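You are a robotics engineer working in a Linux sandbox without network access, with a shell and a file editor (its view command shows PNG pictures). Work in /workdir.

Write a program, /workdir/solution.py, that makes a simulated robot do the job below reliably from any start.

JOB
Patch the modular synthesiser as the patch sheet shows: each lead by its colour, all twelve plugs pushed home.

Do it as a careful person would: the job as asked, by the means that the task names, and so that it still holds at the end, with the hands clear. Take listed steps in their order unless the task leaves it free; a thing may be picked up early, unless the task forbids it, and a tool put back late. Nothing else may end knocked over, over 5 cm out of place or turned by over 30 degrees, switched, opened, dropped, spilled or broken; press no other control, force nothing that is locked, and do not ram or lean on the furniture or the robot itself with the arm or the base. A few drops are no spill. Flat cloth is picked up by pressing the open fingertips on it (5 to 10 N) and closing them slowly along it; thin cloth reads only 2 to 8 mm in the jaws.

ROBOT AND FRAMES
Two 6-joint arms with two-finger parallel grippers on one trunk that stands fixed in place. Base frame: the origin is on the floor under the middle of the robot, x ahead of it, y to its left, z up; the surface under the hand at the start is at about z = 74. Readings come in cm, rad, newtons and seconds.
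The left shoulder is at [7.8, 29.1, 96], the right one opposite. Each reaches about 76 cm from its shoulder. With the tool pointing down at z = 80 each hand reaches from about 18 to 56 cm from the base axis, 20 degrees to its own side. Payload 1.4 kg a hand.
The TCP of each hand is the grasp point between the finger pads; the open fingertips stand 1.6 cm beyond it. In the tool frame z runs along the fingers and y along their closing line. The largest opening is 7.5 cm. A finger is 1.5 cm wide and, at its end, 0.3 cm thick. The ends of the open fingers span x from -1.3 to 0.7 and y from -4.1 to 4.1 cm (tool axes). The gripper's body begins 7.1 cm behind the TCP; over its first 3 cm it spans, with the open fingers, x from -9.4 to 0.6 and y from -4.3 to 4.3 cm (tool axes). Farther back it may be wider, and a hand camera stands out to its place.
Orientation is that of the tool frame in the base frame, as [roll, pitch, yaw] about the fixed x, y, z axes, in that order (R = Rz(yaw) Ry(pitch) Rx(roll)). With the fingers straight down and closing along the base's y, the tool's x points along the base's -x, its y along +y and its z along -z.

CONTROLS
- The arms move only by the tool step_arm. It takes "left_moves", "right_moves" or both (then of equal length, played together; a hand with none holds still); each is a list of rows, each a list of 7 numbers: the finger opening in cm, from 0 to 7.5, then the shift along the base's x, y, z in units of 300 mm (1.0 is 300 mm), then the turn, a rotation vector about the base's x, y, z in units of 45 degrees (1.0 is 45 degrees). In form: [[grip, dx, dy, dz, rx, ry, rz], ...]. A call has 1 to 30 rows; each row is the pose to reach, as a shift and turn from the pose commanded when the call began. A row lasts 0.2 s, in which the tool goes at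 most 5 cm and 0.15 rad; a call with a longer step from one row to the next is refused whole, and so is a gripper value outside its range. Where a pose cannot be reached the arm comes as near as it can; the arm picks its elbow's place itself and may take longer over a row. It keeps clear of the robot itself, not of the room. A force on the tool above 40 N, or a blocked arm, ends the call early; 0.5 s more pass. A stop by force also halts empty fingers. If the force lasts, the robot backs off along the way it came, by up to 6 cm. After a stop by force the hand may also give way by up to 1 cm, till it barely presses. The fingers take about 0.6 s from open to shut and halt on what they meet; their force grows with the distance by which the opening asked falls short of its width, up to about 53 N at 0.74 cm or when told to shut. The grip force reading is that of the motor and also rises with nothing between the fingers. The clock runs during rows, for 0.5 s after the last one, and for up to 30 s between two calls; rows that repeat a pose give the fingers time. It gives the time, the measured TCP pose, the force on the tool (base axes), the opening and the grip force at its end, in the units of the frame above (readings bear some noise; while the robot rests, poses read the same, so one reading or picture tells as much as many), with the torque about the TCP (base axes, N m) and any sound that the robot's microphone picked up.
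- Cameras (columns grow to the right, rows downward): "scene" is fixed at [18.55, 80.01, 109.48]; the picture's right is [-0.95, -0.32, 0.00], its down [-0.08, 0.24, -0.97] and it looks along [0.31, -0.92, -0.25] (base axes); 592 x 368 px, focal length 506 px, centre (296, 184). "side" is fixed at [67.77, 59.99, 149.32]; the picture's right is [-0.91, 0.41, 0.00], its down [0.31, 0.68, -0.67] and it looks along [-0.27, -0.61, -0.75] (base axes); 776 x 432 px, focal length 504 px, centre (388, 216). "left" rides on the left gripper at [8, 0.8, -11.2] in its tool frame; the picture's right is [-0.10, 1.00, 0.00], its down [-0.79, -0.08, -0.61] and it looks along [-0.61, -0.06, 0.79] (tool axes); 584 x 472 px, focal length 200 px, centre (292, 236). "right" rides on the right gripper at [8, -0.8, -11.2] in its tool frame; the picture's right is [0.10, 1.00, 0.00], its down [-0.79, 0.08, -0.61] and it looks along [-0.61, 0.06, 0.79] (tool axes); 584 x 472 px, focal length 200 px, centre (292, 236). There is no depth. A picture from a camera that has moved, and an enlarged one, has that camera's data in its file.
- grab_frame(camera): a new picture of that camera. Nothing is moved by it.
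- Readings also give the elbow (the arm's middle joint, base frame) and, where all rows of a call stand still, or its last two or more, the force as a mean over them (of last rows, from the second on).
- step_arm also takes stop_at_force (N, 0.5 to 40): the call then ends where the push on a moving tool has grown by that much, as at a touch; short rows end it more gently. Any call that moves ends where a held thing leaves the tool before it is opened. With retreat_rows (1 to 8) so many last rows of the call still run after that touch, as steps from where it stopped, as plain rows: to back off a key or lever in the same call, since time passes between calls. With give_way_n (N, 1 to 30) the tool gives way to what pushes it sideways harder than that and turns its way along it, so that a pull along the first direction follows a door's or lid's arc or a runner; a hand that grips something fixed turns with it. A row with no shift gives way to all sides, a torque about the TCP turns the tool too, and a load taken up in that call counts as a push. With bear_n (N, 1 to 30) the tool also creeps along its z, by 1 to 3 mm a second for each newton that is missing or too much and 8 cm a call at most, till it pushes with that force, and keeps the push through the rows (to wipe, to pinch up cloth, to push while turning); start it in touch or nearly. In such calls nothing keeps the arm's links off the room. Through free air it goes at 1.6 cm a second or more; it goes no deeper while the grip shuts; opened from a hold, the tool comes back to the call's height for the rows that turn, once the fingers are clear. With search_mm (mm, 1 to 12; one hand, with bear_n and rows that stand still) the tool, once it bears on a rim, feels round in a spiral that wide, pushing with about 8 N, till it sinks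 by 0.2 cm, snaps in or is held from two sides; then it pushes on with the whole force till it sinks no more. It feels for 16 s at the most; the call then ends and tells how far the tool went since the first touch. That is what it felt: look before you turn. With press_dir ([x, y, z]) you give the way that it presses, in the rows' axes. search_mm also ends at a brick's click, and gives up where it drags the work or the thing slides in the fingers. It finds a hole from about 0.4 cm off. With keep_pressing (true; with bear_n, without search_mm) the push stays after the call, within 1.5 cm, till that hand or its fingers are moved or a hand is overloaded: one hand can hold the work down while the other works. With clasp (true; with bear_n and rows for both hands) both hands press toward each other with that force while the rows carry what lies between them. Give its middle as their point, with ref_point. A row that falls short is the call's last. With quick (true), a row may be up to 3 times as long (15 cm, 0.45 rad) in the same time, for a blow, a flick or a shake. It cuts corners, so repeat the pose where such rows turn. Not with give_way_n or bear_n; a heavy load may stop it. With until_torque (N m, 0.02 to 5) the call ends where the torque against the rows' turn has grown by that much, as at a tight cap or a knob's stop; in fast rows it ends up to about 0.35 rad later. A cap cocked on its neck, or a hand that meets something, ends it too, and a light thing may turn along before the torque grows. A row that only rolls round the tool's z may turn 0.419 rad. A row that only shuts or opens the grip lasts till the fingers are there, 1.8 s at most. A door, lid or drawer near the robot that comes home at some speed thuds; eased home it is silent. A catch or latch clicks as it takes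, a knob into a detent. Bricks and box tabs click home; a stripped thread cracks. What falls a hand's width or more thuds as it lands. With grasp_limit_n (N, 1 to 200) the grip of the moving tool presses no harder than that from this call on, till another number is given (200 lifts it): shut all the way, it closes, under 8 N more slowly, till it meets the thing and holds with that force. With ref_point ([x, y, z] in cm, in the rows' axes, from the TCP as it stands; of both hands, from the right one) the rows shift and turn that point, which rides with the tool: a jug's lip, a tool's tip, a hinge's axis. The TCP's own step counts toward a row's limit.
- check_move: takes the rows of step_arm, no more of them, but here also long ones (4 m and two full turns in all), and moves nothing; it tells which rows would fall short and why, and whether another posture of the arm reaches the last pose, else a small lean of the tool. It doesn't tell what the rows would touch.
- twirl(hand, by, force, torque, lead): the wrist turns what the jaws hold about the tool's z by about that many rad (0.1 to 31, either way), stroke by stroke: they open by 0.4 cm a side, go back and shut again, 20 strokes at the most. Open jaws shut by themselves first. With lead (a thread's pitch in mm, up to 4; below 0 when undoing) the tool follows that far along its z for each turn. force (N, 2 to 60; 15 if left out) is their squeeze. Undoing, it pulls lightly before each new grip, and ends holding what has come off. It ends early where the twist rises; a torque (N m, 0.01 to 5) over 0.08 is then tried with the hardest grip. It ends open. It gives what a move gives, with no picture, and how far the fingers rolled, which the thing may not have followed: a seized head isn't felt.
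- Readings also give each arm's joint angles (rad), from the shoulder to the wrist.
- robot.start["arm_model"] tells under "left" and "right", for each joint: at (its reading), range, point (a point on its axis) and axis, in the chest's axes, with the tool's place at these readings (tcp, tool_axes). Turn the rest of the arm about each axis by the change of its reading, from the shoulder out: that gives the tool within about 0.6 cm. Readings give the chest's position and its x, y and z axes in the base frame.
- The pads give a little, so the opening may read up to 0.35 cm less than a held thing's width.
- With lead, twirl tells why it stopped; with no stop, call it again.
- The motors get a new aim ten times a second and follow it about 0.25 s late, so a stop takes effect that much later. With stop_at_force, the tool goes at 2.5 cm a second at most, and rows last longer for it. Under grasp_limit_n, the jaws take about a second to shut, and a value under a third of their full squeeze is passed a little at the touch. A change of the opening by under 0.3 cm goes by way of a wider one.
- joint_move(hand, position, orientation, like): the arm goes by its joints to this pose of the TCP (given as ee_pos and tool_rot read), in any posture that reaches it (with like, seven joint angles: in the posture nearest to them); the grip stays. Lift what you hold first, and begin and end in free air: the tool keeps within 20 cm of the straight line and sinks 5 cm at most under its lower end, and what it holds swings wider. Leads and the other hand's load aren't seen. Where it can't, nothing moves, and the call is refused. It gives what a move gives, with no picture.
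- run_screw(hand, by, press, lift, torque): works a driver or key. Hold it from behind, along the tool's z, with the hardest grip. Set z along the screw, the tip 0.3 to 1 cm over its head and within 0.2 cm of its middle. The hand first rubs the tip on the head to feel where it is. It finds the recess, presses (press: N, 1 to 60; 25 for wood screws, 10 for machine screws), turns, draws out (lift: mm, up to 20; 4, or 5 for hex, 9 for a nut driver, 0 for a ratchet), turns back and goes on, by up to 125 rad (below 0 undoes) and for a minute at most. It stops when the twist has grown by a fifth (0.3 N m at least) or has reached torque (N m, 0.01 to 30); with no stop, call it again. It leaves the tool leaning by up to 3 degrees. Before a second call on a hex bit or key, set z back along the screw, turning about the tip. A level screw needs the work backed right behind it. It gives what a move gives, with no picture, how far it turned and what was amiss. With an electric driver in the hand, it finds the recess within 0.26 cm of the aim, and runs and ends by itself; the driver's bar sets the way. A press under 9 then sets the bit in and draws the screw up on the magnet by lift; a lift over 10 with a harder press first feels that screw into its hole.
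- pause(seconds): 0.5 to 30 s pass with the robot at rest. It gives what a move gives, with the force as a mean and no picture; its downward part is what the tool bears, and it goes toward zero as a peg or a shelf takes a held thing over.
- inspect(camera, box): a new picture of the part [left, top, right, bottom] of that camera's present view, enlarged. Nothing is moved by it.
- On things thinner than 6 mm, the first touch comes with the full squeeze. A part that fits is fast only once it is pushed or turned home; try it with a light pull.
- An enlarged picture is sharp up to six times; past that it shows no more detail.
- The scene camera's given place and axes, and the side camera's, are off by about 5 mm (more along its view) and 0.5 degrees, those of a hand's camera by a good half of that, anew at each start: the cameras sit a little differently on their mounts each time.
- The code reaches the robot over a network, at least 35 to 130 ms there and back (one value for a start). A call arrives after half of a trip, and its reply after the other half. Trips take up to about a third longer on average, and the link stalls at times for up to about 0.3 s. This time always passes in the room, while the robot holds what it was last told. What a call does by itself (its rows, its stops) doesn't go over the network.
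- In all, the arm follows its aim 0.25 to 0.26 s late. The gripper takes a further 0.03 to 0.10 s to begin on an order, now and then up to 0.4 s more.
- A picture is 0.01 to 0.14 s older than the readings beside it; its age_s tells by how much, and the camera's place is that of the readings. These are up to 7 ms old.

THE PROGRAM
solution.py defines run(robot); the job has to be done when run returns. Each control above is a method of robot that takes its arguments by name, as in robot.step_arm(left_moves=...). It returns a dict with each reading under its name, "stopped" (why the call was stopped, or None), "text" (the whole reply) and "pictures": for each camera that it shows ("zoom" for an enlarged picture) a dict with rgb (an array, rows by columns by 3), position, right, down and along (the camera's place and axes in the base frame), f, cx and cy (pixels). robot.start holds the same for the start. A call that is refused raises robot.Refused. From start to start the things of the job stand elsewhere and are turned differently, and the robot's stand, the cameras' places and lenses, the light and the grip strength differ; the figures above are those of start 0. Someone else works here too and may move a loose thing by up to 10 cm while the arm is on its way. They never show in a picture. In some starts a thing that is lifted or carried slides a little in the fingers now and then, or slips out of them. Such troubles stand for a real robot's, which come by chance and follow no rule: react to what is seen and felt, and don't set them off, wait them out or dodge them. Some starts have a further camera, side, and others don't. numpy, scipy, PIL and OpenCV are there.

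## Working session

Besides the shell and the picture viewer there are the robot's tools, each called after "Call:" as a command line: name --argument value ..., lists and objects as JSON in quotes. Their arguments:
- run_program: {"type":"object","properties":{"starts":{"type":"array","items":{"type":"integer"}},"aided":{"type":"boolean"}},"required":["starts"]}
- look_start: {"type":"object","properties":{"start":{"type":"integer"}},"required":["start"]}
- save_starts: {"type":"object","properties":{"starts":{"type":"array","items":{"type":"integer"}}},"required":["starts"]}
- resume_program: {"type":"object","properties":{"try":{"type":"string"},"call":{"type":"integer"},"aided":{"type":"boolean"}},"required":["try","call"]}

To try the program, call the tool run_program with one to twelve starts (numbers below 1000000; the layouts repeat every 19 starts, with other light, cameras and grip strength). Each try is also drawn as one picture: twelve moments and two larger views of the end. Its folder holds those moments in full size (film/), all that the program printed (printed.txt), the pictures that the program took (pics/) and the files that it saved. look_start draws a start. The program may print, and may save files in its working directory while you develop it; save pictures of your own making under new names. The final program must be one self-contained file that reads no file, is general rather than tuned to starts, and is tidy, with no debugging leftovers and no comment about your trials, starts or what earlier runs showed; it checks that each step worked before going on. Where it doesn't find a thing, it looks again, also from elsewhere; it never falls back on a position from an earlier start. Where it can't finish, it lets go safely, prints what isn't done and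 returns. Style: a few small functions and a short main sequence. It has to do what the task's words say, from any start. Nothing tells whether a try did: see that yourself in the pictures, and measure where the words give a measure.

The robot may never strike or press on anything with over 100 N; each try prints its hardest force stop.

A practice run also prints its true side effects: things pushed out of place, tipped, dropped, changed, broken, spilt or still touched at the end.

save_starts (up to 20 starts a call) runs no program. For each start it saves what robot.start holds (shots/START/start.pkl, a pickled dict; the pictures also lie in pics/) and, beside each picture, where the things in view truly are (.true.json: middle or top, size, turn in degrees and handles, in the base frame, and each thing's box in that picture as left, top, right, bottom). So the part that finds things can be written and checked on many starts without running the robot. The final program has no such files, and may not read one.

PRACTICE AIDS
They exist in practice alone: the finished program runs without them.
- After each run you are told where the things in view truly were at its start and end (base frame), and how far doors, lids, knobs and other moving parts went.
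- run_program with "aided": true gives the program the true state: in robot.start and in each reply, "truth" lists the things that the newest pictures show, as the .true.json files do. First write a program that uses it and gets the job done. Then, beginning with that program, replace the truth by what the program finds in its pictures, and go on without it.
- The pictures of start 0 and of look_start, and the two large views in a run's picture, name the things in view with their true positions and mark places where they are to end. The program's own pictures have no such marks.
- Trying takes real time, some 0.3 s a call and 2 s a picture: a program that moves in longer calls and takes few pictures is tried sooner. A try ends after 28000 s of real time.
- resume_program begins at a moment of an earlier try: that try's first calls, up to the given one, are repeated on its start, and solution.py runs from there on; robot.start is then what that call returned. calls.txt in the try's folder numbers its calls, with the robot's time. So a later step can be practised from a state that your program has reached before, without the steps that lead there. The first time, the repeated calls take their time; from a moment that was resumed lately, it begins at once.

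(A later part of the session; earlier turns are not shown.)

```bash
cd /workdir; ls; wc -l src/*.py; cat src/a_geom.py src/b_pic.py
```

```text
__pycache__
dev
notes.txt
old
pics
runs
shots
solution.py
src
start0
view
  182 src/a_geom.py
  193 src/b_pic.py
  187 src/b_plug.py
  266 src/c_arm.py
  308 src/d_plan.py
   50 src/dev.py
  152 src/e_find.py
  341 src/f_work.py
 1679 total
"""Patch the modular synthesiser as its patch sheet shows.

Lengths are in cm. Work is planned in the synth frame: the origin lies on the panel in the middle of the rear row
of jacks, x points to the rear, y to the left and z up.
"""
from contextlib import suppress
from dataclasses import dataclass, replace
from itertools import chain

import cv2
import numpy as np
from scipy.spatial.transform import Rotation

X, Y, Z = np.eye(3)
HANDS = ("left", "right")

# The patch: each lead's hue (degrees), length, and two jacks, in an order in which no plug bars the way to a later one.
LEADS = {"orange": (24, 22, "FILTER OUT", "AMP IN"), "red": (1.5, 22, "SEQ PITCH", "OSC PITCH"),
         "yellow": (49, 28, "ENV GATE", "SEQ GATE"), "blue": (223.5, 32, "OSC PULSE", "FILTER IN"),
         "green": (136, 24, "LFO SINE", "FILTER CUTOFF"), "purple": (264, 34, "ENV OUT", "AMP LEVEL")}

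# The synthesiser.
MODULES = {"SEQ": ("CLOCK", "PITCH", "GATE"), "OSC": ("PITCH", "PULSE", "SINE"), "ENV": ("GATE", "PEAK", "OUT"),
           "LFO": ("RESET", "RAMP", "SINE"), "FILTER": ("IN", "OUT", "CUTOFF"), "AMP": ("IN", "OUT", "LEVEL")}
JACKS = {f"{module} {name}": np.array([x, 17.5 - 7 * m + y, 0.0])
         for m, (module, names) in enumerate(MODULES.items())
         for name, (x, y) in zip(names, ((0, 1.75), (0, -1.75), (-3.4, 0)))}
DARK_MODULES = (0, 3)
PANEL_FRONT, PANEL_REAR = -5.52, 7.93
CASE = (-5.8, -22.3, -9), (8.1, 22.3, 0)
TABLE = -5.0
TABLE_HEIGHT = 74.0

# A plug's pose has z along the pin and its origin FACE behind the front face. The profile is the radius by z.
FACE, PIN_LENGTH, PLUG_RADIUS = 1.0, 1.4, 0.6
TIP = (FACE + PIN_LENGTH) * Z
PLUG_PROFILE = ((-2.45, -2.4, -1.62, -1.6, -1.2, FACE), (0.2, 0.265, 0.38, 0.45, 0.6, 0.6))
LOOSE = 0.25  # a plug that stands higher than this above the panel is not home
ROUNDS = 2

# The arms.
SHOULDERS = {"left": np.array([6.0, 30.0, 96.0]), "right": np.array([6.0, -30.0, 96.0])}
SHOULDER_OFFSET, UPPER_ARM, FOREARM, FOREARM_BEND, WRIST_LINK = 2.0, 26.4, 25.225, 0.2402, 7.4
WRIST_TO_TCP = np.array([4.4, 0.0, 16.63])
FINGERTIP = np.array([0.125, 0.0, 1.6])
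JOINT_LOW = np.array([-2.5, -1.5, 0.47, -1.51, -1.35, -2.03])
JOINT_HIGH = np.array([2.5, 2.0, 3.02, 1.51, 1.35, 2.03])
EASY_LOW, EASY_HIGH = JOINT_LOW + [0, 0, 0.08, 0.11, 0, 0], JOINT_HIGH - [0, 0, 0, 0.11, 0, 0]  # for passing through
SLACK = np.array([0.005, 0.0135, 0.009, 0.006, 0.008, 0.0065])  # rad by which friction keeps each joint behind its aim
STIFFNESS = np.array([8000, 8000, 8000, 1000, 1000, 1000])  # N cm / rad


# ---------------------------------------------------------------- geometry

def norm(v):
    return np.linalg.norm(v, axis=-1)


def unit(v):
    return v / (norm(v)[..., None] + 1e-12)


def dot(a, b):
    return (a * b).sum(-1)


def heading(angle):
    return np.stack([np.cos(angle), np.sin(angle), 0 * angle], -1)


def turn(rotvec):
    return Rotation.from_rotvec(rotvec).as_matrix()


def rotvec(R):
    return Rotation.from_matrix(R).as_rotvec()


@dataclass
class Pose:
    """A position and three axes (the columns of R), or a stack of such."""
    p: np.ndarray
    R: np.ndarray

    def __matmul__(self, other):
        return Pose(self.p + (self.R @ other.p[..., None])[..., 0], self.R @ other.R)

    def __getitem__(self, index):
        return Pose(self.p[index], self.R[index])

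    def inverse(self):
        back = np.swapaxes(self.R, -1, -2)
        return Pose(-(back @ self.p[..., None])[..., 0], back)

    def outer(self, points):
        return points @ np.swapaxes(self.R, -1, -2) + self.p[..., None, :]

    def inner(self, points):
        return (points - self.p[..., None, :]) @ self.R

    def shifted(self, by):
        p = self.p + by
        return Pose(p, np.broadcast_to(self.R, p.shape + (3,)))

    def twisted(self, twist):
        """Turned about its own position by twist[:3], then shifted by twist[3:]."""
        return Pose(self.p + twist[..., 3:], turn(twist[..., :3]) @ self.R)

    def twist_to(self, other):
        return np.concatenate([rotvec(other.R @ np.swapaxes(self.R, -1, -2)), other.p - self.p], -1)


def pointing(p, z):
    """Poses at p with their z along the given directions."""
    p, z = np.broadcast_arrays(p, unit(z))
    x = unit(np.cross(np.where(abs(z[..., 2:]) < 0.95, Z, X), z))
    return Pose(p, np.stack([x, np.cross(z, x), z], -1))


def aligned(plug, other):
    """The pose `other`, spun about its z to be as like `plug` as can be."""
    a, b = plug.R[:, 2], other.R[:, 2]
    return Pose(other.p, turn(unit(np.cross(a, b)) * np.arctan2(norm(np.cross(a, b)), a @ b)) @ plug.R)


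def home_pose(jack):
    return pointing(JACKS[jack] + FACE * Z, -Z)


def joint_angles(hand, tool):
    """The joint angles for tool poses in the base frame. Where one is out of reach, the arm comes out straight."""
    x, y, z = np.moveaxis(tool.R, -1, 0)
    wrist = tool.p - tool.R @ WRIST_TO_TCP - SHOULDERS[hand]
    swing = np.arctan2(wrist[..., 1], wrist[..., 0])
    out, side = heading(swing), heading(swing + np.pi / 2)
    pitch = np.arctan2(dot(z, out), z[..., 2]) % (2 * np.pi)
    hinge = np.sin(pitch)[..., None] * Z - np.cos(pitch)[..., None] * out
    r = norm(wrist[..., :2]) - SHOULDER_OFFSET - WRIST_LINK * np.sin(pitch)
    h = wrist[..., 2] - WRIST_LINK * np.cos(pitch)
    bend = np.arccos(np.clip((r * r + h * h - UPPER_ARM ** 2 - FOREARM ** 2) / (2 * UPPER_ARM * FOREARM), -1, 1))
    lift = np.arctan2(r, h) - np.arctan2(FOREARM * np.sin(bend), UPPER_ARM + FOREARM * np.cos(bend))
    return np.stack([swing, lift, bend + FOREARM_BEND, pitch - lift - bend - FOREARM_BEND,
                     np.arcsin(np.clip(dot(z, side), -1, 1)), np.arctan2(dot(y, hinge), -dot(x, hinge))], -1)


def joint_margin(q):
    return np.minimum(q - JOINT_LOW, JOINT_HIGH - q).min(-1)


def limited(q, low=JOINT_LOW, high=JOINT_HIGH):
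    """Joint angles cut to their ranges. An arm that is too straight bends without turning away."""
    return np.clip(q + np.maximum(low[2] - q[..., 2:3], 0) * [0, -0.49, 1, -0.51, 0, 0], low, high)


def arm_chain(hand, q):
    """For joint angles: a point on each joint's axis, each axis, and the tool's pose, in the base frame."""
    swing, lift, elbow, nod, yaw, roll = np.moveaxis(q[..., None], -2, 0)
    out, side = heading(swing[..., 0]), heading(swing[..., 0] + np.pi / 2)

    def link(pitch):
        return np.sin(pitch) * out + np.cos(pitch) * Z

    pitch = lift + elbow + nod
    steps = [SHOULDERS[hand] + 0 * out, SHOULDER_OFFSET * out, UPPER_ARM * link(lift),
             FOREARM * link(lift + elbow - FOREARM_BEND), WRIST_LINK * link(pitch), 0 * out]
    points = np.cumsum(np.stack(steps, -2), -2)
    hinge = link(pitch - np.pi / 2)
    z = np.cos(yaw) * link(pitch) + np.sin(yaw) * side
    x = np.sin(roll) * np.cross(hinge, z) - np.cos(roll) * hinge
    R = np.stack([x, np.cross(z, x), z], -1)
    axes = np.stack([Z + 0 * out, side, side, side, hinge, z], -2)
    return points, axes, Pose(points[..., -1, :] + R @ WRIST_TO_TCP, R)


def box_distance(points, low, high):
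    beyond = np.maximum(np.float32(low) - points, points - np.float32(high))
    return norm(np.maximum(beyond, 0)) + np.minimum(beyond.max(-1), 0)


def grid(*axes):
    """Every combination of the values, one a row."""
    return np.stack(np.meshgrid(*axes, indexing="ij"), -1).reshape(-1, len(axes)).astype(float)

# ---------------------------------------------------------------- pictures

@dataclass
class Picture:
    rgb: np.ndarray
    pose: Pose
    f: float
    centre: np.ndarray
    white: np.ndarray = 1.0

    @staticmethod
    def of(data):
        axes = Rotation.from_matrix(np.stack([data["right"], data["down"], data["along"]], 1)).as_matrix()
        return Picture(np.asarray(data["rgb"]), Pose(np.array(data["position"], float), axes), data["f"],
                       np.array([data["cx"], data["cy"]]))

    @property
    def size(self):
        return np.array(self.rgb.shape[1::-1])

    def pixels(self, points, pose=None):
        seen = (pose or self.pose).inner(points)
        return np.where(seen[..., 2:] > 1, self.centre + self.f * seen[..., :2] / np.maximum(seen[..., 2:], 1), -1e4)

    def rays(self, pixels):
        """The ways from the camera through pixels, each 1 cm deep."""
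        return np.concatenate([(pixels - self.centre) / self.f, 1 + 0 * pixels[..., :1]], -1) @ self.pose.R.T

    def scale(self, point):
        """Pixels per cm at a point."""
        return self.f / dot(point - self.pose.p, self.pose.R[:, 2])

    def shows(self, pixels, border=0):
        return ((pixels > border) & (pixels < self.size - border)).all(-1)

    def normals(self, points, tangents, outward):
        """The picture's unit normals to edges that run along `tangents`, on the side of `outward`."""
        here = self.pixels(points)
        normal = unit((self.pixels(points + 0.01 * tangents) - here)[:, ::-1] * [1, -1])
        return normal * np.sign(dot(self.pixels(points + 0.01 * outward) - here, normal))[:, None]


def sample(image, pixels):
    grid = (pixels.reshape(-1, pixels.shape[-2], 2) - 0.5).astype(np.float32)
    return cv2.remap(image, grid, None, cv2.INTER_LINEAR).reshape(pixels.shape[:-1] + image.shape[2:])


def blur(image, sigma):
    return cv2.GaussianBlur(image, (0, 0), sigma)


def nearest_edge(image, pixels, normals, reach, mask=None):
    """Along each normal, the place of the nearest strong rise of a grey image, and the rise there.

    With a mask, the image is in colour, and any change of it counts where the mask rises.
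    """
    steps = np.arange(-reach - 1, reach + 1.1, 0.5)
    places = pixels[:, None] + steps[:, None] * normals[:, None]
    profile = sample(image, places)
    rise, steps, places = profile[:, 2:] - profile[:, :-2], steps[1:-1], places[:, 1:-1]
    if mask is not None:
        inside, outside = (sample(mask, places + gap * normals[:, None]) for gap in (3, -3))
        rise = norm(rise) * np.clip(3 * (inside - outside), 0, 1)
    best = np.clip(np.argmax(rise * np.exp(-0.22 * (steps / reach) ** 2), 1), 1, len(steps) - 2)
    before, peak, after = (rise[np.arange(len(best)), best + k] for k in (-1, 0, 1))
    is_peak = (peak >= before) & (peak >= after)
    offset = steps[best] + is_peak * 0.25 * (before - after) / np.minimum(before - 2 * peak + after, -1e-6)
    return pixels + offset[:, None] * normals, np.maximum(peak, 0) * is_peak


def robust_fit(errors, x, prior, weights, tolerance):
    """Minimise errors(x), in pixels, with a Gaussian prior about 0; gives x, its covariance and the errors."""
    for _ in range(4):
        e = errors(x + np.vstack([0 * x, 1e-4 * np.eye(len(x))]))
        slope, e = (e[1:] - e[0]).T / 1e-4, e[0]
        w = 4 * weights / (1 + (e / tolerance) ** 2)
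        covariance = np.linalg.inv(slope.T @ (slope * w[:, None]) + np.linalg.inv(prior))
        x = x - covariance @ (slope.T @ (w * e) + np.linalg.solve(prior, x))
    return x, covariance, e


def random_search(score, prior, blurs):
    """The offset with the best score(offsets, blur), sought among ever closer samples of a Gaussian prior."""
    rng, x, spread = np.random.default_rng(0), np.zeros(len(prior)), prior
    for k, sigma in enumerate(blurs):
        samples = rng.multivariate_normal(x, spread, 500 if k else 2000)
        best = samples[np.argsort(-score(samples, sigma))[:25]]
        x = best[:8 if k else 1].mean(0)
        spread = 0.7 * (best - x).T @ (best - x) / len(best) + 0.2 * spread
    return x


# ---------------------------------------------------------------- seeing the panel

def panel_edges():
    """Points on the panel's edges, the direction to the brighter side of each, and its weight (1 for printed circles)."""
    edges = []

    def circle(x, y, radius, sign, count):
        edges.extend([*(np.array([x, y, 0]) + radius * e), *(sign * e), 1.0]
                     for e in heading(np.arange(count) * 2 * np.pi / count))

    for m in range(len(MODULES)):
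        y, sign = 17.5 - 7 * m, -1 if m in DARK_MODULES else 1
        for x, dy in ((0, 1.75), (0, -1.75), (-3.4, 0)):
            circle(x, y + dy, 0.22, 1, 8)
            circle(x, y + dy, 0.53, sign, 12)
        for x, dy in ((7.5, 2.71), (7.5, -2.71), (-5.085, 2.71), (-5.085, -2.71)):
            circle(x, y + dy, 0.225, sign, 6)
        if sign > 0:
            edges.extend([PANEL_FRONT, y + dy, 0, *X, 0.7] for dy in np.arange(-3, 3.1, 0.5))
            edges.extend([PANEL_REAR, y + dy, 0, *-X, 0.2] for dy in np.arange(-3, 3.1, 0.5))
    for y, sign in ((14, -1), (0, 1), (-7, -1), (-21, 1)):
        edges.extend([x, y, 0, *(sign * Y), 0.7] for x in np.arange(-5.2, 7.8, 0.4))
    edges = np.array(edges)
    return edges[:, :3], edges[:, 3:6], edges[:, 6]


def locate_camera(picture, prior, blind=None):
    """The twist that corrects the picture's pose so that the panel's edges fit, with its covariance; or None."""
    points, brighter, weights = panel_edges()
    keep = picture.shows(picture.pixels(points), 4)
    if blind is not None:
        keep &= sample(blind, picture.pixels(points)) == 0
    if keep.sum() < 60:
        return None
    points, brighter, weights = points[keep], brighter[keep], weights[keep]
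    normals = picture.normals(points, np.cross(brighter, Z), brighter)
    grey = np.log(picture.rgb.astype(np.float32).mean(2) + 25)

    def pixels(twists):
        return picture.pixels(points, picture.pose.twisted(twists))

    def score(twists, sigma):
        slope = np.dstack(np.gradient(blur(grey, sigma))[::-1]) * np.float32(2.5 * sigma)
        return dot(sample(slope / (norm(slope)[..., None] + 0.25), pixels(twists)), normals) @ weights

    doubt = np.median(pixels(np.random.default_rng(0).multivariate_normal(np.zeros(6), prior, 30)).std(0))
    twist = random_search(score, prior, np.geomspace(max(1.5, doubt / 5), 1.2, 9 if doubt > 6 else 4))
    smooth = blur(grey, 0.8)
    for reach in (5, 3, 2, 2):
        found, rise = nearest_edge(smooth, pixels(twist), normals, reach)
        usable = (rise > 0.03) & picture.shows(found, 4)
        twist, covariance, errors = robust_fit(lambda t: dot(pixels(t) - found, normals), twist, 4 * prior,
                                               usable * weights * np.minimum(rise / 0.1, 1), reach / 4)
    fitting = usable & (abs(errors) < 0.8)
    circles = weights == 1
    note('panel', int(fitting[circles].sum()), int(circles.sum()), int(fitting[~circles].sum()), int((~circles).sum()), 'doubt %.1f' % doubt, np.degrees(twist[:3]), twist[3:])  # DEV
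    if fitting[circles].sum() < max(30, 0.25 * circles.sum()):
        return None
    return twist, covariance


def flat_pose(x, y, yaw):
    return Pose(np.stack([x, y, 0 * x + TABLE_HEIGHT - TABLE], -1), turn(np.multiply.outer(yaw, Z)))


def likely_synth_poses(picture):
    """The poses in the base frame at which the picture best matches the modules' pattern of dark and light."""
    points = grid([-5, -2, 1.5, 7.3], np.arange(-20.1, 21, 1.75), [0])
    pattern = np.where(np.isin((21 - points[:, 1]) // 7, DARK_MODULES), -1.0, 1.0)
    pattern = unit(pattern - pattern.mean())
    grey = blur(np.log(picture.rgb.astype(np.float32).mean(2) + 25), 1.0)

    def match(places):
        seen = sample(grey, picture.pixels(flat_pose(*places.T).outer(points)))
        seen -= seen.mean(1, keepdims=True)
        return seen @ pattern / (norm(seen) + 1)

    places = grid(np.arange(25, 80, 2), np.arange(-60, 60, 2), np.arange(-1.6, 1.6, 0.08))
    scores = np.concatenate([match(part) for part in np.array_split(places, 20)])
    for _ in range(3):
        rough = places[np.argmax(scores)]
        scores[norm((places - rough) / [6, 6, 0.3]) < 1] = -1
        yield flat_pose(*rough + random_search(lambda by, _: match(rough + by), np.diag([1, 1, 0.04]) ** 2, range(4)))


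def placement_doubt(picture):
    """The covariance of a picture's twist while the synth's pose is known only roughly."""
    lever = np.eye(6)
    lever[3:, :3] = np.cross(np.eye(3), picture.pose.p).T
    return lever @ np.diag([0.008, 0.008, 0.02, 0.6, 0.8, 0.6]) ** 2 @ lever.T


def grey_tint(picture):
    """The tint with which the picture shows the grey table and the panel."""
    points = grid(np.arange(-21, 8), np.arange(-21, 22), [0])
    points[points[:, 0] < -6, 2] = TABLE
    pixels = picture.pixels(points)
    colours = sample(picture.rgb, pixels[picture.shows(pixels)]) + 1.0
    colours = colours[colours.min(1) >= np.median(colours.min(1))]
    return np.median(colours / colours.mean(1, keepdims=True), 0)
```

```bash
cd /workdir; cat src/b_plug.py src/c_arm.py
```

```text
# ---------------------------------------------------------------- seeing plugs

# Where a plug's outline is looked at: six points on the front face, then a pair on the sides at each z.
OUTLINE_Z = np.repeat([0.75, 0.55, 0.35, 0.1, -0.15, -0.4, -0.7, -1.0, -1.4, -1.8, -2.0, -2.25, -2.7, -3.1], 2)
WHOLE = np.ones(6 + len(OUTLINE_Z), bool)
BESIDE_JAWS = np.r_[WHOLE[:6], abs(OUTLINE_Z + 0.5) > 0.8]


@dataclass
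class Fit:
    """A plug's pose, the covariance of its twist, and how well each point of its outline fits, from 0 to 1."""
    plug: Pose
    covariance: np.ndarray
    fitting: np.ndarray

    def shows(self, points):
        return self.fitting.sum() >= points and self.fitting[:6].sum() >= 1.8

    def merit(self):
        """How well the outline fits, less for a loose plug that would point up, sink into the ground or float."""
        pin = self.plug.R[:, 2]
        afloat = self.plug.p[2] - ground_under(self.plug.p) - resting_height(pin)
        return self.fitting.sum() - 10 * max(pin[2], 0) - min(max(-2 * afloat, afloat), 3)


def colour_mask(picture, colour, strict=False):
    """How surely each pixel has a lead's colour, from 0 to 1. A strict mask leaves out wood, a pale orange."""
    hue = LEADS[colour][0]
    hsv = cv2.cvtColor(blur(picture.rgb.astype(np.float32), 0.7) / np.float32(picture.white), cv2.COLOR_RGB2HSV)
    off = abs((hsv[..., 0] - hue + 180) % 360 - 180)
    saturation = hsv[..., 1] * np.interp(hsv[..., 2], (0, 25, 70, 160, 220), (0, 0.8, 0.92, 0.97, 1.3))
    ramp = (0.42, 0.62) if strict and colour == "orange" else (0.28, 0.5) if hue < 60 else (0.22, 0.42)
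    mask = np.clip(((11 if hue < 60 else 22) - off) / 4 + 0.5, 0, 1) * np.float32(np.interp(saturation, ramp, (0, 1)))
    highlight = cv2.getStructuringElement(cv2.MORPH_ELLIPSE, (3 + 2 * int(min(picture.f, 1200) / 160),) * 2)
    return np.where(hsv[..., 2] > 110, cv2.morphologyEx(mask, cv2.MORPH_CLOSE, highlight), mask)


def plug_outline(plug, eye):
    """Points on plugs' outlines as seen from `eye`, and the outward way at each."""
    pin, view = plug.R[..., None, :, 2], unit(plug.p - eye)[..., None, :]
    slant, across = dot(pin, view)[..., None], unit(np.cross(pin, view))
    away, ahead = np.cross(across, pin) * np.sign(slant), unit(pin - slant * view)
    sine, rounding = np.outer([0.52, 0.7, 0.86], [1, -1]).reshape(-1, 1), 0.12
    cosine = np.sqrt(1 - sine ** 2)
    face_out = unit(sine * abs(slant) * across + cosine * ahead)
    face = (FACE - rounding) * pin + (PLUG_RADIUS - rounding) * (sine * across - cosine * away) + rounding * face_out
    z = OUTLINE_Z[:, None]
    radius = np.interp(z, *PLUG_PROFILE)
    taper = (radius - np.interp(z - 0.01, *PLUG_PROFILE)) / 0.01
    cosine = np.minimum(taper * abs(slant) / np.sqrt(1.0001 - slant ** 2), 0.9)
    radial = np.resize([1, -1], z.shape) * np.sqrt(1 - cosine ** 2) * across + cosine * away
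    return (plug.p[..., None, :] + np.concatenate([face, z * pin + radius * radial], -2),
            np.concatenate([face_out, unit(radial - taper * pin)], -2))


def outline_contrast(picture, mask, plugs, gap):
    """How much higher the mask is `gap` inside the plugs' outlines than outside, at each point of them."""
    points, outward = plug_outline(plugs, picture.pose.p)
    return sample(mask, picture.pixels(points - gap * outward)) - sample(mask, picture.pixels(points + gap * outward))


def stands_out(picture, colour, plug):
    """Whether the colour ends at a plug's outline, as it doesn't on a box of that colour."""
    points, outward = plug_outline(plug, picture.pose.p)
    return sample(colour_mask(picture, colour, strict=True), picture.pixels(points + 0.45 * outward)).mean() < 0.18


def ground_under(points):
    return np.where(box_distance(points * [1, 1, 0], *CASE) < 0.5, 0, TABLE)


def resting_height(pins):
    """How high above the ground plugs rest with their pins pointing these ways."""
    sine = -pins[..., 2]
    cosine = np.sqrt(1.0001 - sine ** 2)
    return np.maximum(PLUG_RADIUS * cosine + 0.9 * abs(sine), 0.17 * cosine + (FACE + PIN_LENGTH) * sine)


def in_work_area(points):
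    return ((points > [-32, -36, TABLE - 3]) & (points < [24, 36, 8])).all(-1)


def guess_plugs(picture, colour):
    """Rough poses of what may be plugs, the likeliest first. They are sought where the colour is thickest."""
    mask, eye = colour_mask(picture, colour, strict=True), picture.pose.p
    thickness = blur(cv2.distanceTransform(np.uint8(mask > 0.6), cv2.DIST_L2, 5), 1.0)
    peaks = (thickness > picture.f / 170) & (thickness >= cv2.dilate(thickness, np.ones((9, 9), np.uint8)))
    pins = unit(heading(np.arange(24) * np.pi / 12) - np.array([0, 0.4, 1, 2.5])[:, None, None] * Z).reshape(-1, 3)
    soft, found = blur(mask, max(0.6, picture.f / 300)), []
    for ray, half_width in zip(picture.rays(np.argwhere(peaks)[:, ::-1] + 0.5), thickness[peaks]):
        by_size = PLUG_RADIUS * picture.f / (half_width + 0.7)
        depths = (np.array([[TABLE], [0]]) + resting_height(pins) - eye[2]) / min(ray[2], -1e-3)
        depths = np.vstack([depths, by_size + 0 * depths[0]])[..., None] + np.zeros(3)
        places = eye + depths[..., None] * ray + np.array([-0.3, 0.2, 0.7])[:, None] * pins[:, None]
        some = in_work_area(places) & (abs(np.log(np.maximum(depths, 1) / by_size)) < 0.4)
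        if some.any():
            plugs = pointing(places[some], np.broadcast_to(pins[:, None], places.shape)[some])
            contrast = outline_contrast(picture, soft, plugs, 0.22)
            parts = np.stack([part.mean(1) for part in np.split(contrast, [6, 22], 1)])
            afloat = abs(plugs.p[:, 2] - ground_under(plugs.p) - resting_height(plugs.R[..., 2]))
            end_on = abs(plugs.R[..., 2] @ unit(ray)) > 0.88
            scores = (parts.sum(0) + parts.min(0)) / 4 - 0.03 * afloat - end_on
            found.append((scores.max(), plugs[np.argmax(scores)]))
    guesses = []
    for score, plug in sorted(found, key=lambda item: -item[0]):
        if score > 0.42 and all(norm(np.cross(plug.p - other.p, unit(plug.p - eye))) > 2 for other in guesses):
            guesses.append(plug)
            plug.score = score  # DEV
            note('guess %s %.2f' % (colour, score), plug.p, plug.R[:, 2])  # DEV
    return guesses


def snap_outline(picture, mask, guess, prior, visible, twist):
    """Draw a plug's outline, from `twist` of a guess on, to the edges of the masked colour."""
    smooth, scale = blur(picture.rgb.astype(np.float32), 0.8), picture.scale(guess.p)
    slop = 0.5 + 0.02 * scale

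    def pixels(twists):
        return picture.pixels(plug_outline(guess.twisted(twists), picture.pose.p)[0])

    for reach in np.maximum(2, np.round(np.array([0.3, 0.15, 0.07, 0.04]) * scale)):
        points, outward = plug_outline(guess.twisted(twist), picture.pose.p)
        inward = unit(picture.pixels(points - 0.01 * outward) - picture.pixels(points))
        found, rise = nearest_edge(smooth, picture.pixels(points), inward, reach, mask)
        usable = visible & (rise > 3) & picture.shows(found, 3)
        twist, covariance, errors = robust_fit(lambda t: dot(pixels(t) - found, inward), twist, prior,
                                               usable * 0.15, max(slop, reach / 4))
    return Fit(guess.twisted(twist), covariance, usable * np.exp(-0.5 * (errors / slop) ** 2))


def fit_plug(picture, colour, guess, prior, visible=WHOLE):
    """Fit a plug's outline near a guess whose twist has the covariance `prior`."""
    mask, scale, inverse = colour_mask(picture, colour), picture.scale(guess.p), np.linalg.inv(prior)

    def score(twists, sigma):
        contrast = outline_contrast(picture, blur(mask, max(sigma * scale, 0.7)), guess.twisted(twists), 1.3 * sigma)
        return contrast @ np.where(visible, 1, 0.3) + contrast[:, :6].sum(1) - 0.2 * dot(twists @ inverse, twists)

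    fit = snap_outline(picture, mask, guess, prior, visible, random_search(score, prior, np.geomspace(0.2, 0.07, 5)))
    fitlog(picture, colour, guess, prior, fit)  # DEV
    return fit


def fit_loose_plug(picture, colour, guess, doubt, earlier=None):
    """Fit a plug at whichever slant to the view suits best.

    One that lies flat, within `doubt` of the ground, is preferred, and so is one that points as it did `earlier`.
    """
    eye, mask = picture.pose.p, colour_mask(picture, colour)
    first = fit_plug(picture, colour, guess, spread(0.2, 0.3, 1.5, guess.p - eye))
    view, pin = unit(first.plug.p - eye), first.plug.R[:, 2]
    ahead, face = unit(pin - (pin @ view) * view), first.plug.p + FACE * pin
    fits = [(0, first)]
    for slant in np.radians([-50, -22, 22, 50]):
        pin = np.cos(slant) * ahead + np.sin(slant) * view
        fit = snap_outline(picture, mask, pointing(face - FACE * pin, pin), spread(0.25, 0.3, 2, view), WHOLE, np.zeros(6))
        fits.append((0, fit))
    if earlier and earlier.R[:, 2] @ pin > 0:
        same = pointing(face - FACE * earlier.R[:, 2], earlier.R[:, 2])
        fits.append((1.5, snap_outline(picture, mask, same, spread(0.04, 0.3, 2, view), WHOLE, np.zeros(6))))
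    for ground in (TABLE, 0):
        pin = unit(ahead - ahead[2] / min(view[2], -0.05) * view)
        flat = pointing(face + (ground + PLUG_RADIUS - face[2]) / min(view[2], -0.05) * view - FACE * pin, pin)
        if norm(flat.p - first.plug.p) < 6 and ground_under(flat.p) == ground:
            fit = snap_outline(picture, mask, flat, np.diag([0.015, 0.015, 0.3, 2, 2, doubt]) ** 2, WHOLE, np.zeros(6))
            fits.append((4 - abs(fit.plug.R[2, 2]) / 0.05 - abs(fit.plug.p[2] - flat.p[2]) / (2 * doubt), fit))
    note('   starts', ' '.join('%.0f(%.2f,%.1f)' % (m + f.merit(), f.plug.R[2, 2], f.plug.p[2]) for m, f in fits))  # DEV
    best = max(fits, key=lambda item: item[0] + item[1].merit())[1]
    fitlog(picture, colour, guess, None, best)  # DEV
    return best


def spread(angle, shift, depth=0.0, view=Z):
    """A twist's covariance: `angle` and `shift` every way, and `depth` more along `view`."""
    covariance = np.diag([angle] * 3 + [shift] * 3) ** 2
    covariance[3:, 3:] += depth ** 2 * np.outer(unit(view), unit(view))
    return covariance


def held_spread(tool, plug):
    """The covariance of a held plug's twist: it may have slid and turned between the jaws, but hardly across them."""
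    closing = tool.R[:, 1]
    covariance = spread(0.025, 0.25, 0.25, plug.R[:, 2])
    covariance[:3, :3] += 0.13 ** 2 * np.outer(closing, closing)
    return covariance


# ---------------------------------------------------------------- the arms

BODY, NECK, PIN = (-0.15, 1.1), (-2.8, 0.45), (2.0, 0.35)  # where the jaws can take a plug: its z, and their width on it
PLAY = 1.1  # how much wider the jaws open
OPEN = BODY[1] + PLAY
TIPS = 12


class Trouble(Exception):
    """A step did not work."""


def gripper_spheres(hand, opening):
    """Spheres (x, y, z, radius) that outline the gripper in the tool frame; the first TIPS are on its fingertips.

    An open fingertip has a radius below zero, as it may rest on what a plug lies on.
    """
    spheres = [(x, side * (gap / 2 + 0.3), 1.6, radius) for gap, radius in ((min(opening - PLAY, BODY[1]), 0), (opening, -0.3))
               for x in (-0.45, 0.7) for side in (1, -1)]
    for z in (0.5, -0.6, -1.6, -2.6, -3.6, -4.8, -6):
        back = np.interp(z, (-4.8, -3.1, 1.6), (-9.5, -5, -0.45))
        thickness = np.interp(z, (-5.3, -1, 1.6), (2.1, 0.65, 0.3))
        spheres += [(x, side * (opening / 2 + thickness), z, 0)
                    for x in np.linspace(back, 0.7, 2 + int(-back / 2)) for side in (1, -1)]
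    spheres += [(*point, 0.2) for point in grid(np.linspace(-9.4, 0.6, 5), np.linspace(-4.3, 4.3, 4), [-7.1])]
    spheres += [(*point, 0.2) for point in grid([-9.4, -4.4, 0.6], [-4.3, 4.3], [-8.5, -10])]
    spheres += [(-4.4, 0, -12, 3.3), (-4.4, 0, -17, 6)]
    side = 0.8 if hand == "left" else -0.8
    return np.float32(spheres + [(1.5, side, -11.2, 0.7), (4.5, side, -11.2, 0.7), (8, side, -11.2, 1.6)])


def gravity_torques(points, axes, tool):
    """Roughly what the arm's weight puts on its second to fifth joint, in N m."""
    masses = ((1.4, points[..., 1:3, :].mean(-2), 2), (1.0, points[..., 2:4, :].mean(-2), 3),
              (0.9, points[..., 4, :], 4), (0.7, tool.p - 7 * tool.R[..., 2], 6))
    return np.stack([sum(0.098 * kg * dot(axes[..., j, :], np.cross(Z, centre - points[..., j, :]))
                         for kg, centre, link in masses if link > j) for j in range(1, 5)], -1)


class Arm:
    """One arm, moved in the synth frame.

    The motors' readings are off by joint offsets, sag and a shift, and the camera sits askew on its mount. A Kalman
    filter learns these errors from each picture of the panel; its last six values take what is left, and fade as the
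    arm moves.
    """
    OFFSETS, SAG, SHIFT, MOUNT, REST = slice(0, 6), slice(6, 10), slice(10, 13), slice(13, 19), slice(19, 25)
    PRIOR = np.repeat([0.04, 0.002, 0.01, 1.2, 0.006, 0.25, 0.004, 0.12], [6, 3, 1, 3, 3, 3, 3, 3])

    def __init__(self, rig, hand):
        self.rig, self.hand = rig, hand
        self.lens = Picture.of(rig.robot.start["pictures"][hand])
        self.mount = self.reading().inverse() @ self.lens.pose
        self.errors, self.doubt = np.zeros(len(self.PRIOR)), np.diag(self.PRIOR ** 2)
        self.aim, self.slack = self.joints(), SLACK.copy()
        self.opening, self.looks, self.grip = 7.5, 0, None

    def reading(self):
        return Pose(np.array(self.rig.state[f"{self.hand}_ee_pos"]),
                    Rotation.from_euler("xyz", self.rig.state[f"{self.hand}_tool_rot"]).as_matrix())

    def joints(self):
        return joint_angles(self.hand, self.reading())

    def width(self):
        return self.rig.state[f"{self.hand}_gripper_width"]

    def joint_errors(self, q):
        sag = self.errors[self.SAG] * gravity_torques(*arm_chain(self.hand, q))
        return self.errors[self.OFFSETS] + sag @ np.eye(6)[1:5]

    def tool_error(self):
        return self.errors[self.REST] + np.r_[0, 0, 0, self.errors[self.SHIFT]]

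    def pose(self, q=None):
        """The tool's true pose at these joint readings (by default the present ones)."""
        q = self.joints() if q is None else q
        return self.rig.synth.inverse() @ arm_chain(self.hand, q + self.joint_errors(q))[2].twisted(self.tool_error())

    def joints_for(self, tool):
        """What the joints read when the tool truly is at these poses."""
        q = joint_angles(self.hand, (self.rig.synth @ tool).twisted(-self.tool_error()))
        return q - self.joint_errors(q - self.errors[self.OFFSETS])

    def camera(self, tool=None):
        return (tool or self.pose()) @ self.mount.twisted(self.errors[self.MOUNT])

    def error_slopes(self):
        """How each error twists the camera."""
        q = self.joints()
        points, axes, tool = arm_chain(self.hand, q + self.joint_errors(q))
        lens = (tool @ self.mount).p
        joints = np.hstack([axes, np.cross(axes, lens - points)]).T
        rest = np.eye(6)
        rest[3:, :3] = np.cross(np.eye(3), lens - tool.p).T
        slopes = [joints, joints[:, 1:5] * gravity_torques(points, axes, tool), np.eye(6)[:, 3:],
                  np.kron(np.eye(2), tool.R), rest]
        return np.kron(np.eye(2), self.rig.synth.R.T) @ np.hstack(slopes)

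    def camera_doubt(self):
        """The covariance of the camera's twist."""
        slopes = self.error_slopes()
        return slopes @ self.doubt @ slopes.T

    def blind(self):
        """The part of the camera's picture that the gripper hides."""
        spheres, mask = gripper_spheres(self.hand, self.opening)[:-5, :3], np.zeros(self.lens.size[::-1], np.float32)
        for part in (spheres[:, 1] > 0, spheres[:, 1] < 0, spheres[:, 2] < -7):
            outline = np.int32(self.lens.pixels(spheres[part], self.mount))
            cv2.fillConvexPoly(mask, cv2.convexHull(np.vstack([outline, outline + np.int32([0, 30])])), 1)
        return mask

    def zoom(self, at=None, radius=None):
        picture = self.rig.photograph(self.hand, replace(self.lens, pose=self.camera()), at, radius)
        relog(replace(picture, pose=self.camera()), '')  # DEV
        return replace(picture, pose=self.camera())

    def look(self):
        """A picture, and whether the panel was found in it; the arm's errors are learnt from that."""
        picture, slopes, expected = self.zoom(), self.error_slopes(), self.camera_doubt()
        found = picture.pose.p[2] > 2.5 and locate_camera(picture, expected + spread(0.002, 0.05), self.blind())
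        if found:
            gain = self.doubt @ slopes.T @ np.linalg.inv(expected + 4 * found[1] + 1e-8 * np.eye(6))
            self.errors += gain @ found[0]
            self.doubt -= gain @ slopes @ self.doubt
            self.doubt = (self.doubt + self.doubt.T) / 2
            self.looks += 1
            picture.pose = self.camera()
        if found and picture.pose.p[2] > 15:
            picture.white = self.lens.white = grey_tint(picture)
        relog(picture, 'located' if found else 'UNLOCATED')  # DEV
        return picture, bool(found)

    def play(self, rows, opening=None):
        """Play rows of joint angles; tells why the call was stopped, if it was."""
        self.opening = self.opening if opening is None else opening
        twists = arm_chain(self.hand, self.aim)[2].twist_to(arm_chain(self.hand, np.array(rows))[2])
        moves = np.column_stack([np.full(len(rows), self.opening), twists[:, 3:] / 30, twists[:, :3] / (np.pi / 4)])
        before = self.reading()
        self.rig.state = self.rig.robot.step_arm(**{f"{self.hand}_moves": moves.tolist()})
        stopped = self.rig.state["stopped"]
        self.rig.snaps += "snap" in str(self.rig.state.get("heard"))
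        self.aim = self.joints() if stopped else rows[-1]
        moved = before.twist_to(self.reading())
        fade = np.ones(len(self.PRIOR))
        fade[self.REST] = np.exp(-norm(moved[:3]) / 0.8 - norm(moved[3:]) / 20 - 0.01)
        self.errors *= fade
        self.doubt = self.doubt * np.outer(fade, fade) + np.diag((1 - fade ** 2) * self.PRIOR ** 2)
        played(self, len(rows))  # DEV
        return stopped

    def halt(self):
        """Make the present pose the commanded one."""
        state, self.aim = self.rig.state, self.joints()
        position, orientation, like = (list(state[f"{self.hand}_{name}"]) for name in ("ee_pos", "tool_rot", "joint angles"))
        with suppress(self.rig.robot.Refused):
            self.rig.state = self.rig.robot.joint_move(hand=self.hand, position=position, orientation=orientation, like=like)
            note('HALTED', 1e3 * (self.aim - self.joints()), self.rig.state['clock'] - state['clock'], self.rig.state['stopped'])  # DEV

    def behind(self, q):
        """How far the tool is from where it would be at these joint angles; a rad counts as 10 cm."""
        twist = arm_chain(self.hand, q)[2].twist_to(self.reading())
        return norm(twist[3:]) + 10 * norm(twist[:3])

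    def steer(self, aims, speed=4.0, hold=0, leash=np.inf):
        """Lead the aim through these joint angles, by `speed` cm a row at most, and keep it for `hold` rows.

        Tells whether the arm came along, without a stop and within `leash` of its aim.
        """
        aims = np.vstack([self.aim, aims])
        fine = np.vstack([np.linspace(a, b, 10, endpoint=False) for a, b in zip(aims, aims[1:])] + [aims[-1]])
        tools = arm_chain(self.hand, fine)[2]
        steps = tools[:-1].twist_to(tools[1:])
        times = np.r_[0, np.cumsum(np.maximum(norm(steps[:, :3]) / 0.135, norm(steps[:, 3:]) / speed) + 1e-6)]
        ticks = np.r_[np.linspace(0, times[-1], int(np.ceil(times[-1])) + 1)[1:], [times[-1]] * hold]
        rows = np.column_stack([np.interp(ticks, times, angles) for angles in fine.T])
        for part in np.array_split(rows, (len(rows) + 19) // 20):
            if self.play(part):
                return False
            if self.behind(self.aim) > leash:
                note('ASTRAY %.1f' % self.behind(self.aim), self.aim, self.joints())  # DEV
                self.halt()
                return False
        return True

    def leading(self, path):
        """Aims for a path of joint angles: each ahead of its joint by what the friction holds that back."""
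        path = np.vstack([self.joints(), path])
        ahead = [np.clip(self.aim - path[0], -self.slack, self.slack)]
        for move in np.diff(path, axis=0):
            ahead.append(np.where(abs(move) > 0.0015, self.slack * np.sign(move), ahead[-1]))
        return (path + ahead)[1:]

    def follow(self, path, speed=4.0, hold=1):
        """Go through joint angles. From how far the arm then falls short, its load and friction are learnt."""
        aims = self.leading(path)
        if not self.steer(aims, speed, hold, leash=4.6):
            raise Trouble(f"the {self.hand} arm was held up on its way")
        if (abs(path[-1] - self.joints()) > SLACK + 0.006).any():
            note('  rest', 1e3 * (path[-1] - self.joints()))  # DEV
            self.play([self.aim])
        short = path[-1] - self.joints()
        self.aim = self.aim - short / max(1.5, self.behind(path[-1]) / 1.1)
        self.slack += 0.15 * np.clip(short, -0.004, 0.004) * np.sign(aims[-1] - path[-1])
        self.slack = np.clip(self.slack, 0.4 * SLACK, 1.6 * SLACK)
        note('   short', 1e3 * short, 'slack', 1e3 * self.slack)  # DEV

    def move(self, goal, speed=2.0, hold=1):
        """Go straight to a pose."""
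        start = self.pose()
        twist = start.twist_to(goal)
        shares = np.linspace(0, 1, 2 + int(norm(twist[3:]) / 2.5 + norm(twist[:3]) / 0.2))[1:]
        self.follow(limited(self.joints_for(start.twisted(np.outer(shares, twist)))), speed, hold)

    def settle(self, goal, tolerance, tries):
        """Go to a nearby pose, again and again until the fingertips rest within `tolerance` of their place."""
        for k in range(tries):
            self.move(goal, speed=1.5)
            miss = (self.pose().outer(FINGERTIP[None]) - goal.outer(FINGERTIP[None]))[0]
            note('settle', k, -miss, np.degrees(self.pose().twist_to(goal)[:3]))  # DEV
            if norm(miss * [1, 1, 0.6]) < tolerance:
                break

    def pushing_aim(self, tool, force):
        """The aim with which the soft joints hold the tool at a pose while it pushes down with `force`."""
        q = self.joints_for(tool)
        points, axes, at = arm_chain(self.hand, q)
        return q - force * np.cross(axes, at.outer(FINGERTIP[None]) - points)[..., 2] / STIFFNESS

    def set_opening(self, opening):
        self.play([self.aim], opening)
        return self.width()


class Rig:
    """The robot, its last readings, and what is known of the synth."""

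    def __init__(self, robot):
        self.robot, self.state = robot, robot.start
        self.synth = None  # its pose in the base frame
        self.fixed = None  # the name of the fixed camera that found it, and its view
        self.seated = {}  # jack: the colour of the plug in it
        self.arms = [Arm(self, hand) for hand in HANDS]
        self.busy = None  # the arm that is over the table
        self.lying = dict.fromkeys(LEADS, np.zeros((0, 3)))  # colour: where that lead was seen before the synth
        self.snaps = 0  # how many plugs have been heard to snap in
        self.failures = self.carries = 0  # how many steps in a row have failed, or only laid a plug elsewhere
        self.random = np.random.default_rng(0)

    def jacks_of(self, colour):
        return [jack for jack, held in self.seated.items() if held == colour]

    def photograph(self, camera, view, at=None, radius=None):
        """A picture from a camera whose whole `view` is known, enlarged to show `radius` around the point `at`."""
        if at is None:
            reply = self.robot.grab_frame(camera=camera)
        else:
            half = view.size * np.clip(radius * view.scale(at) / view.size.min(), 1 / 12, 1 / 2)
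            middle = np.clip(view.pixels(at[None])[0], half, view.size - half)
            box = [int(round(edge)) for edge in (*(middle - half), *(middle + half))]
            reply = self.robot.inspect(camera=camera, box=box)
        data = reply["pictures"][camera if at is None else "zoom"]
        tapped(reply); keep(camera, replace(Picture.of(data), pose=view.pose, white=view.white))  # DEV
        return replace(Picture.of(data), pose=view.pose, white=view.white)
```

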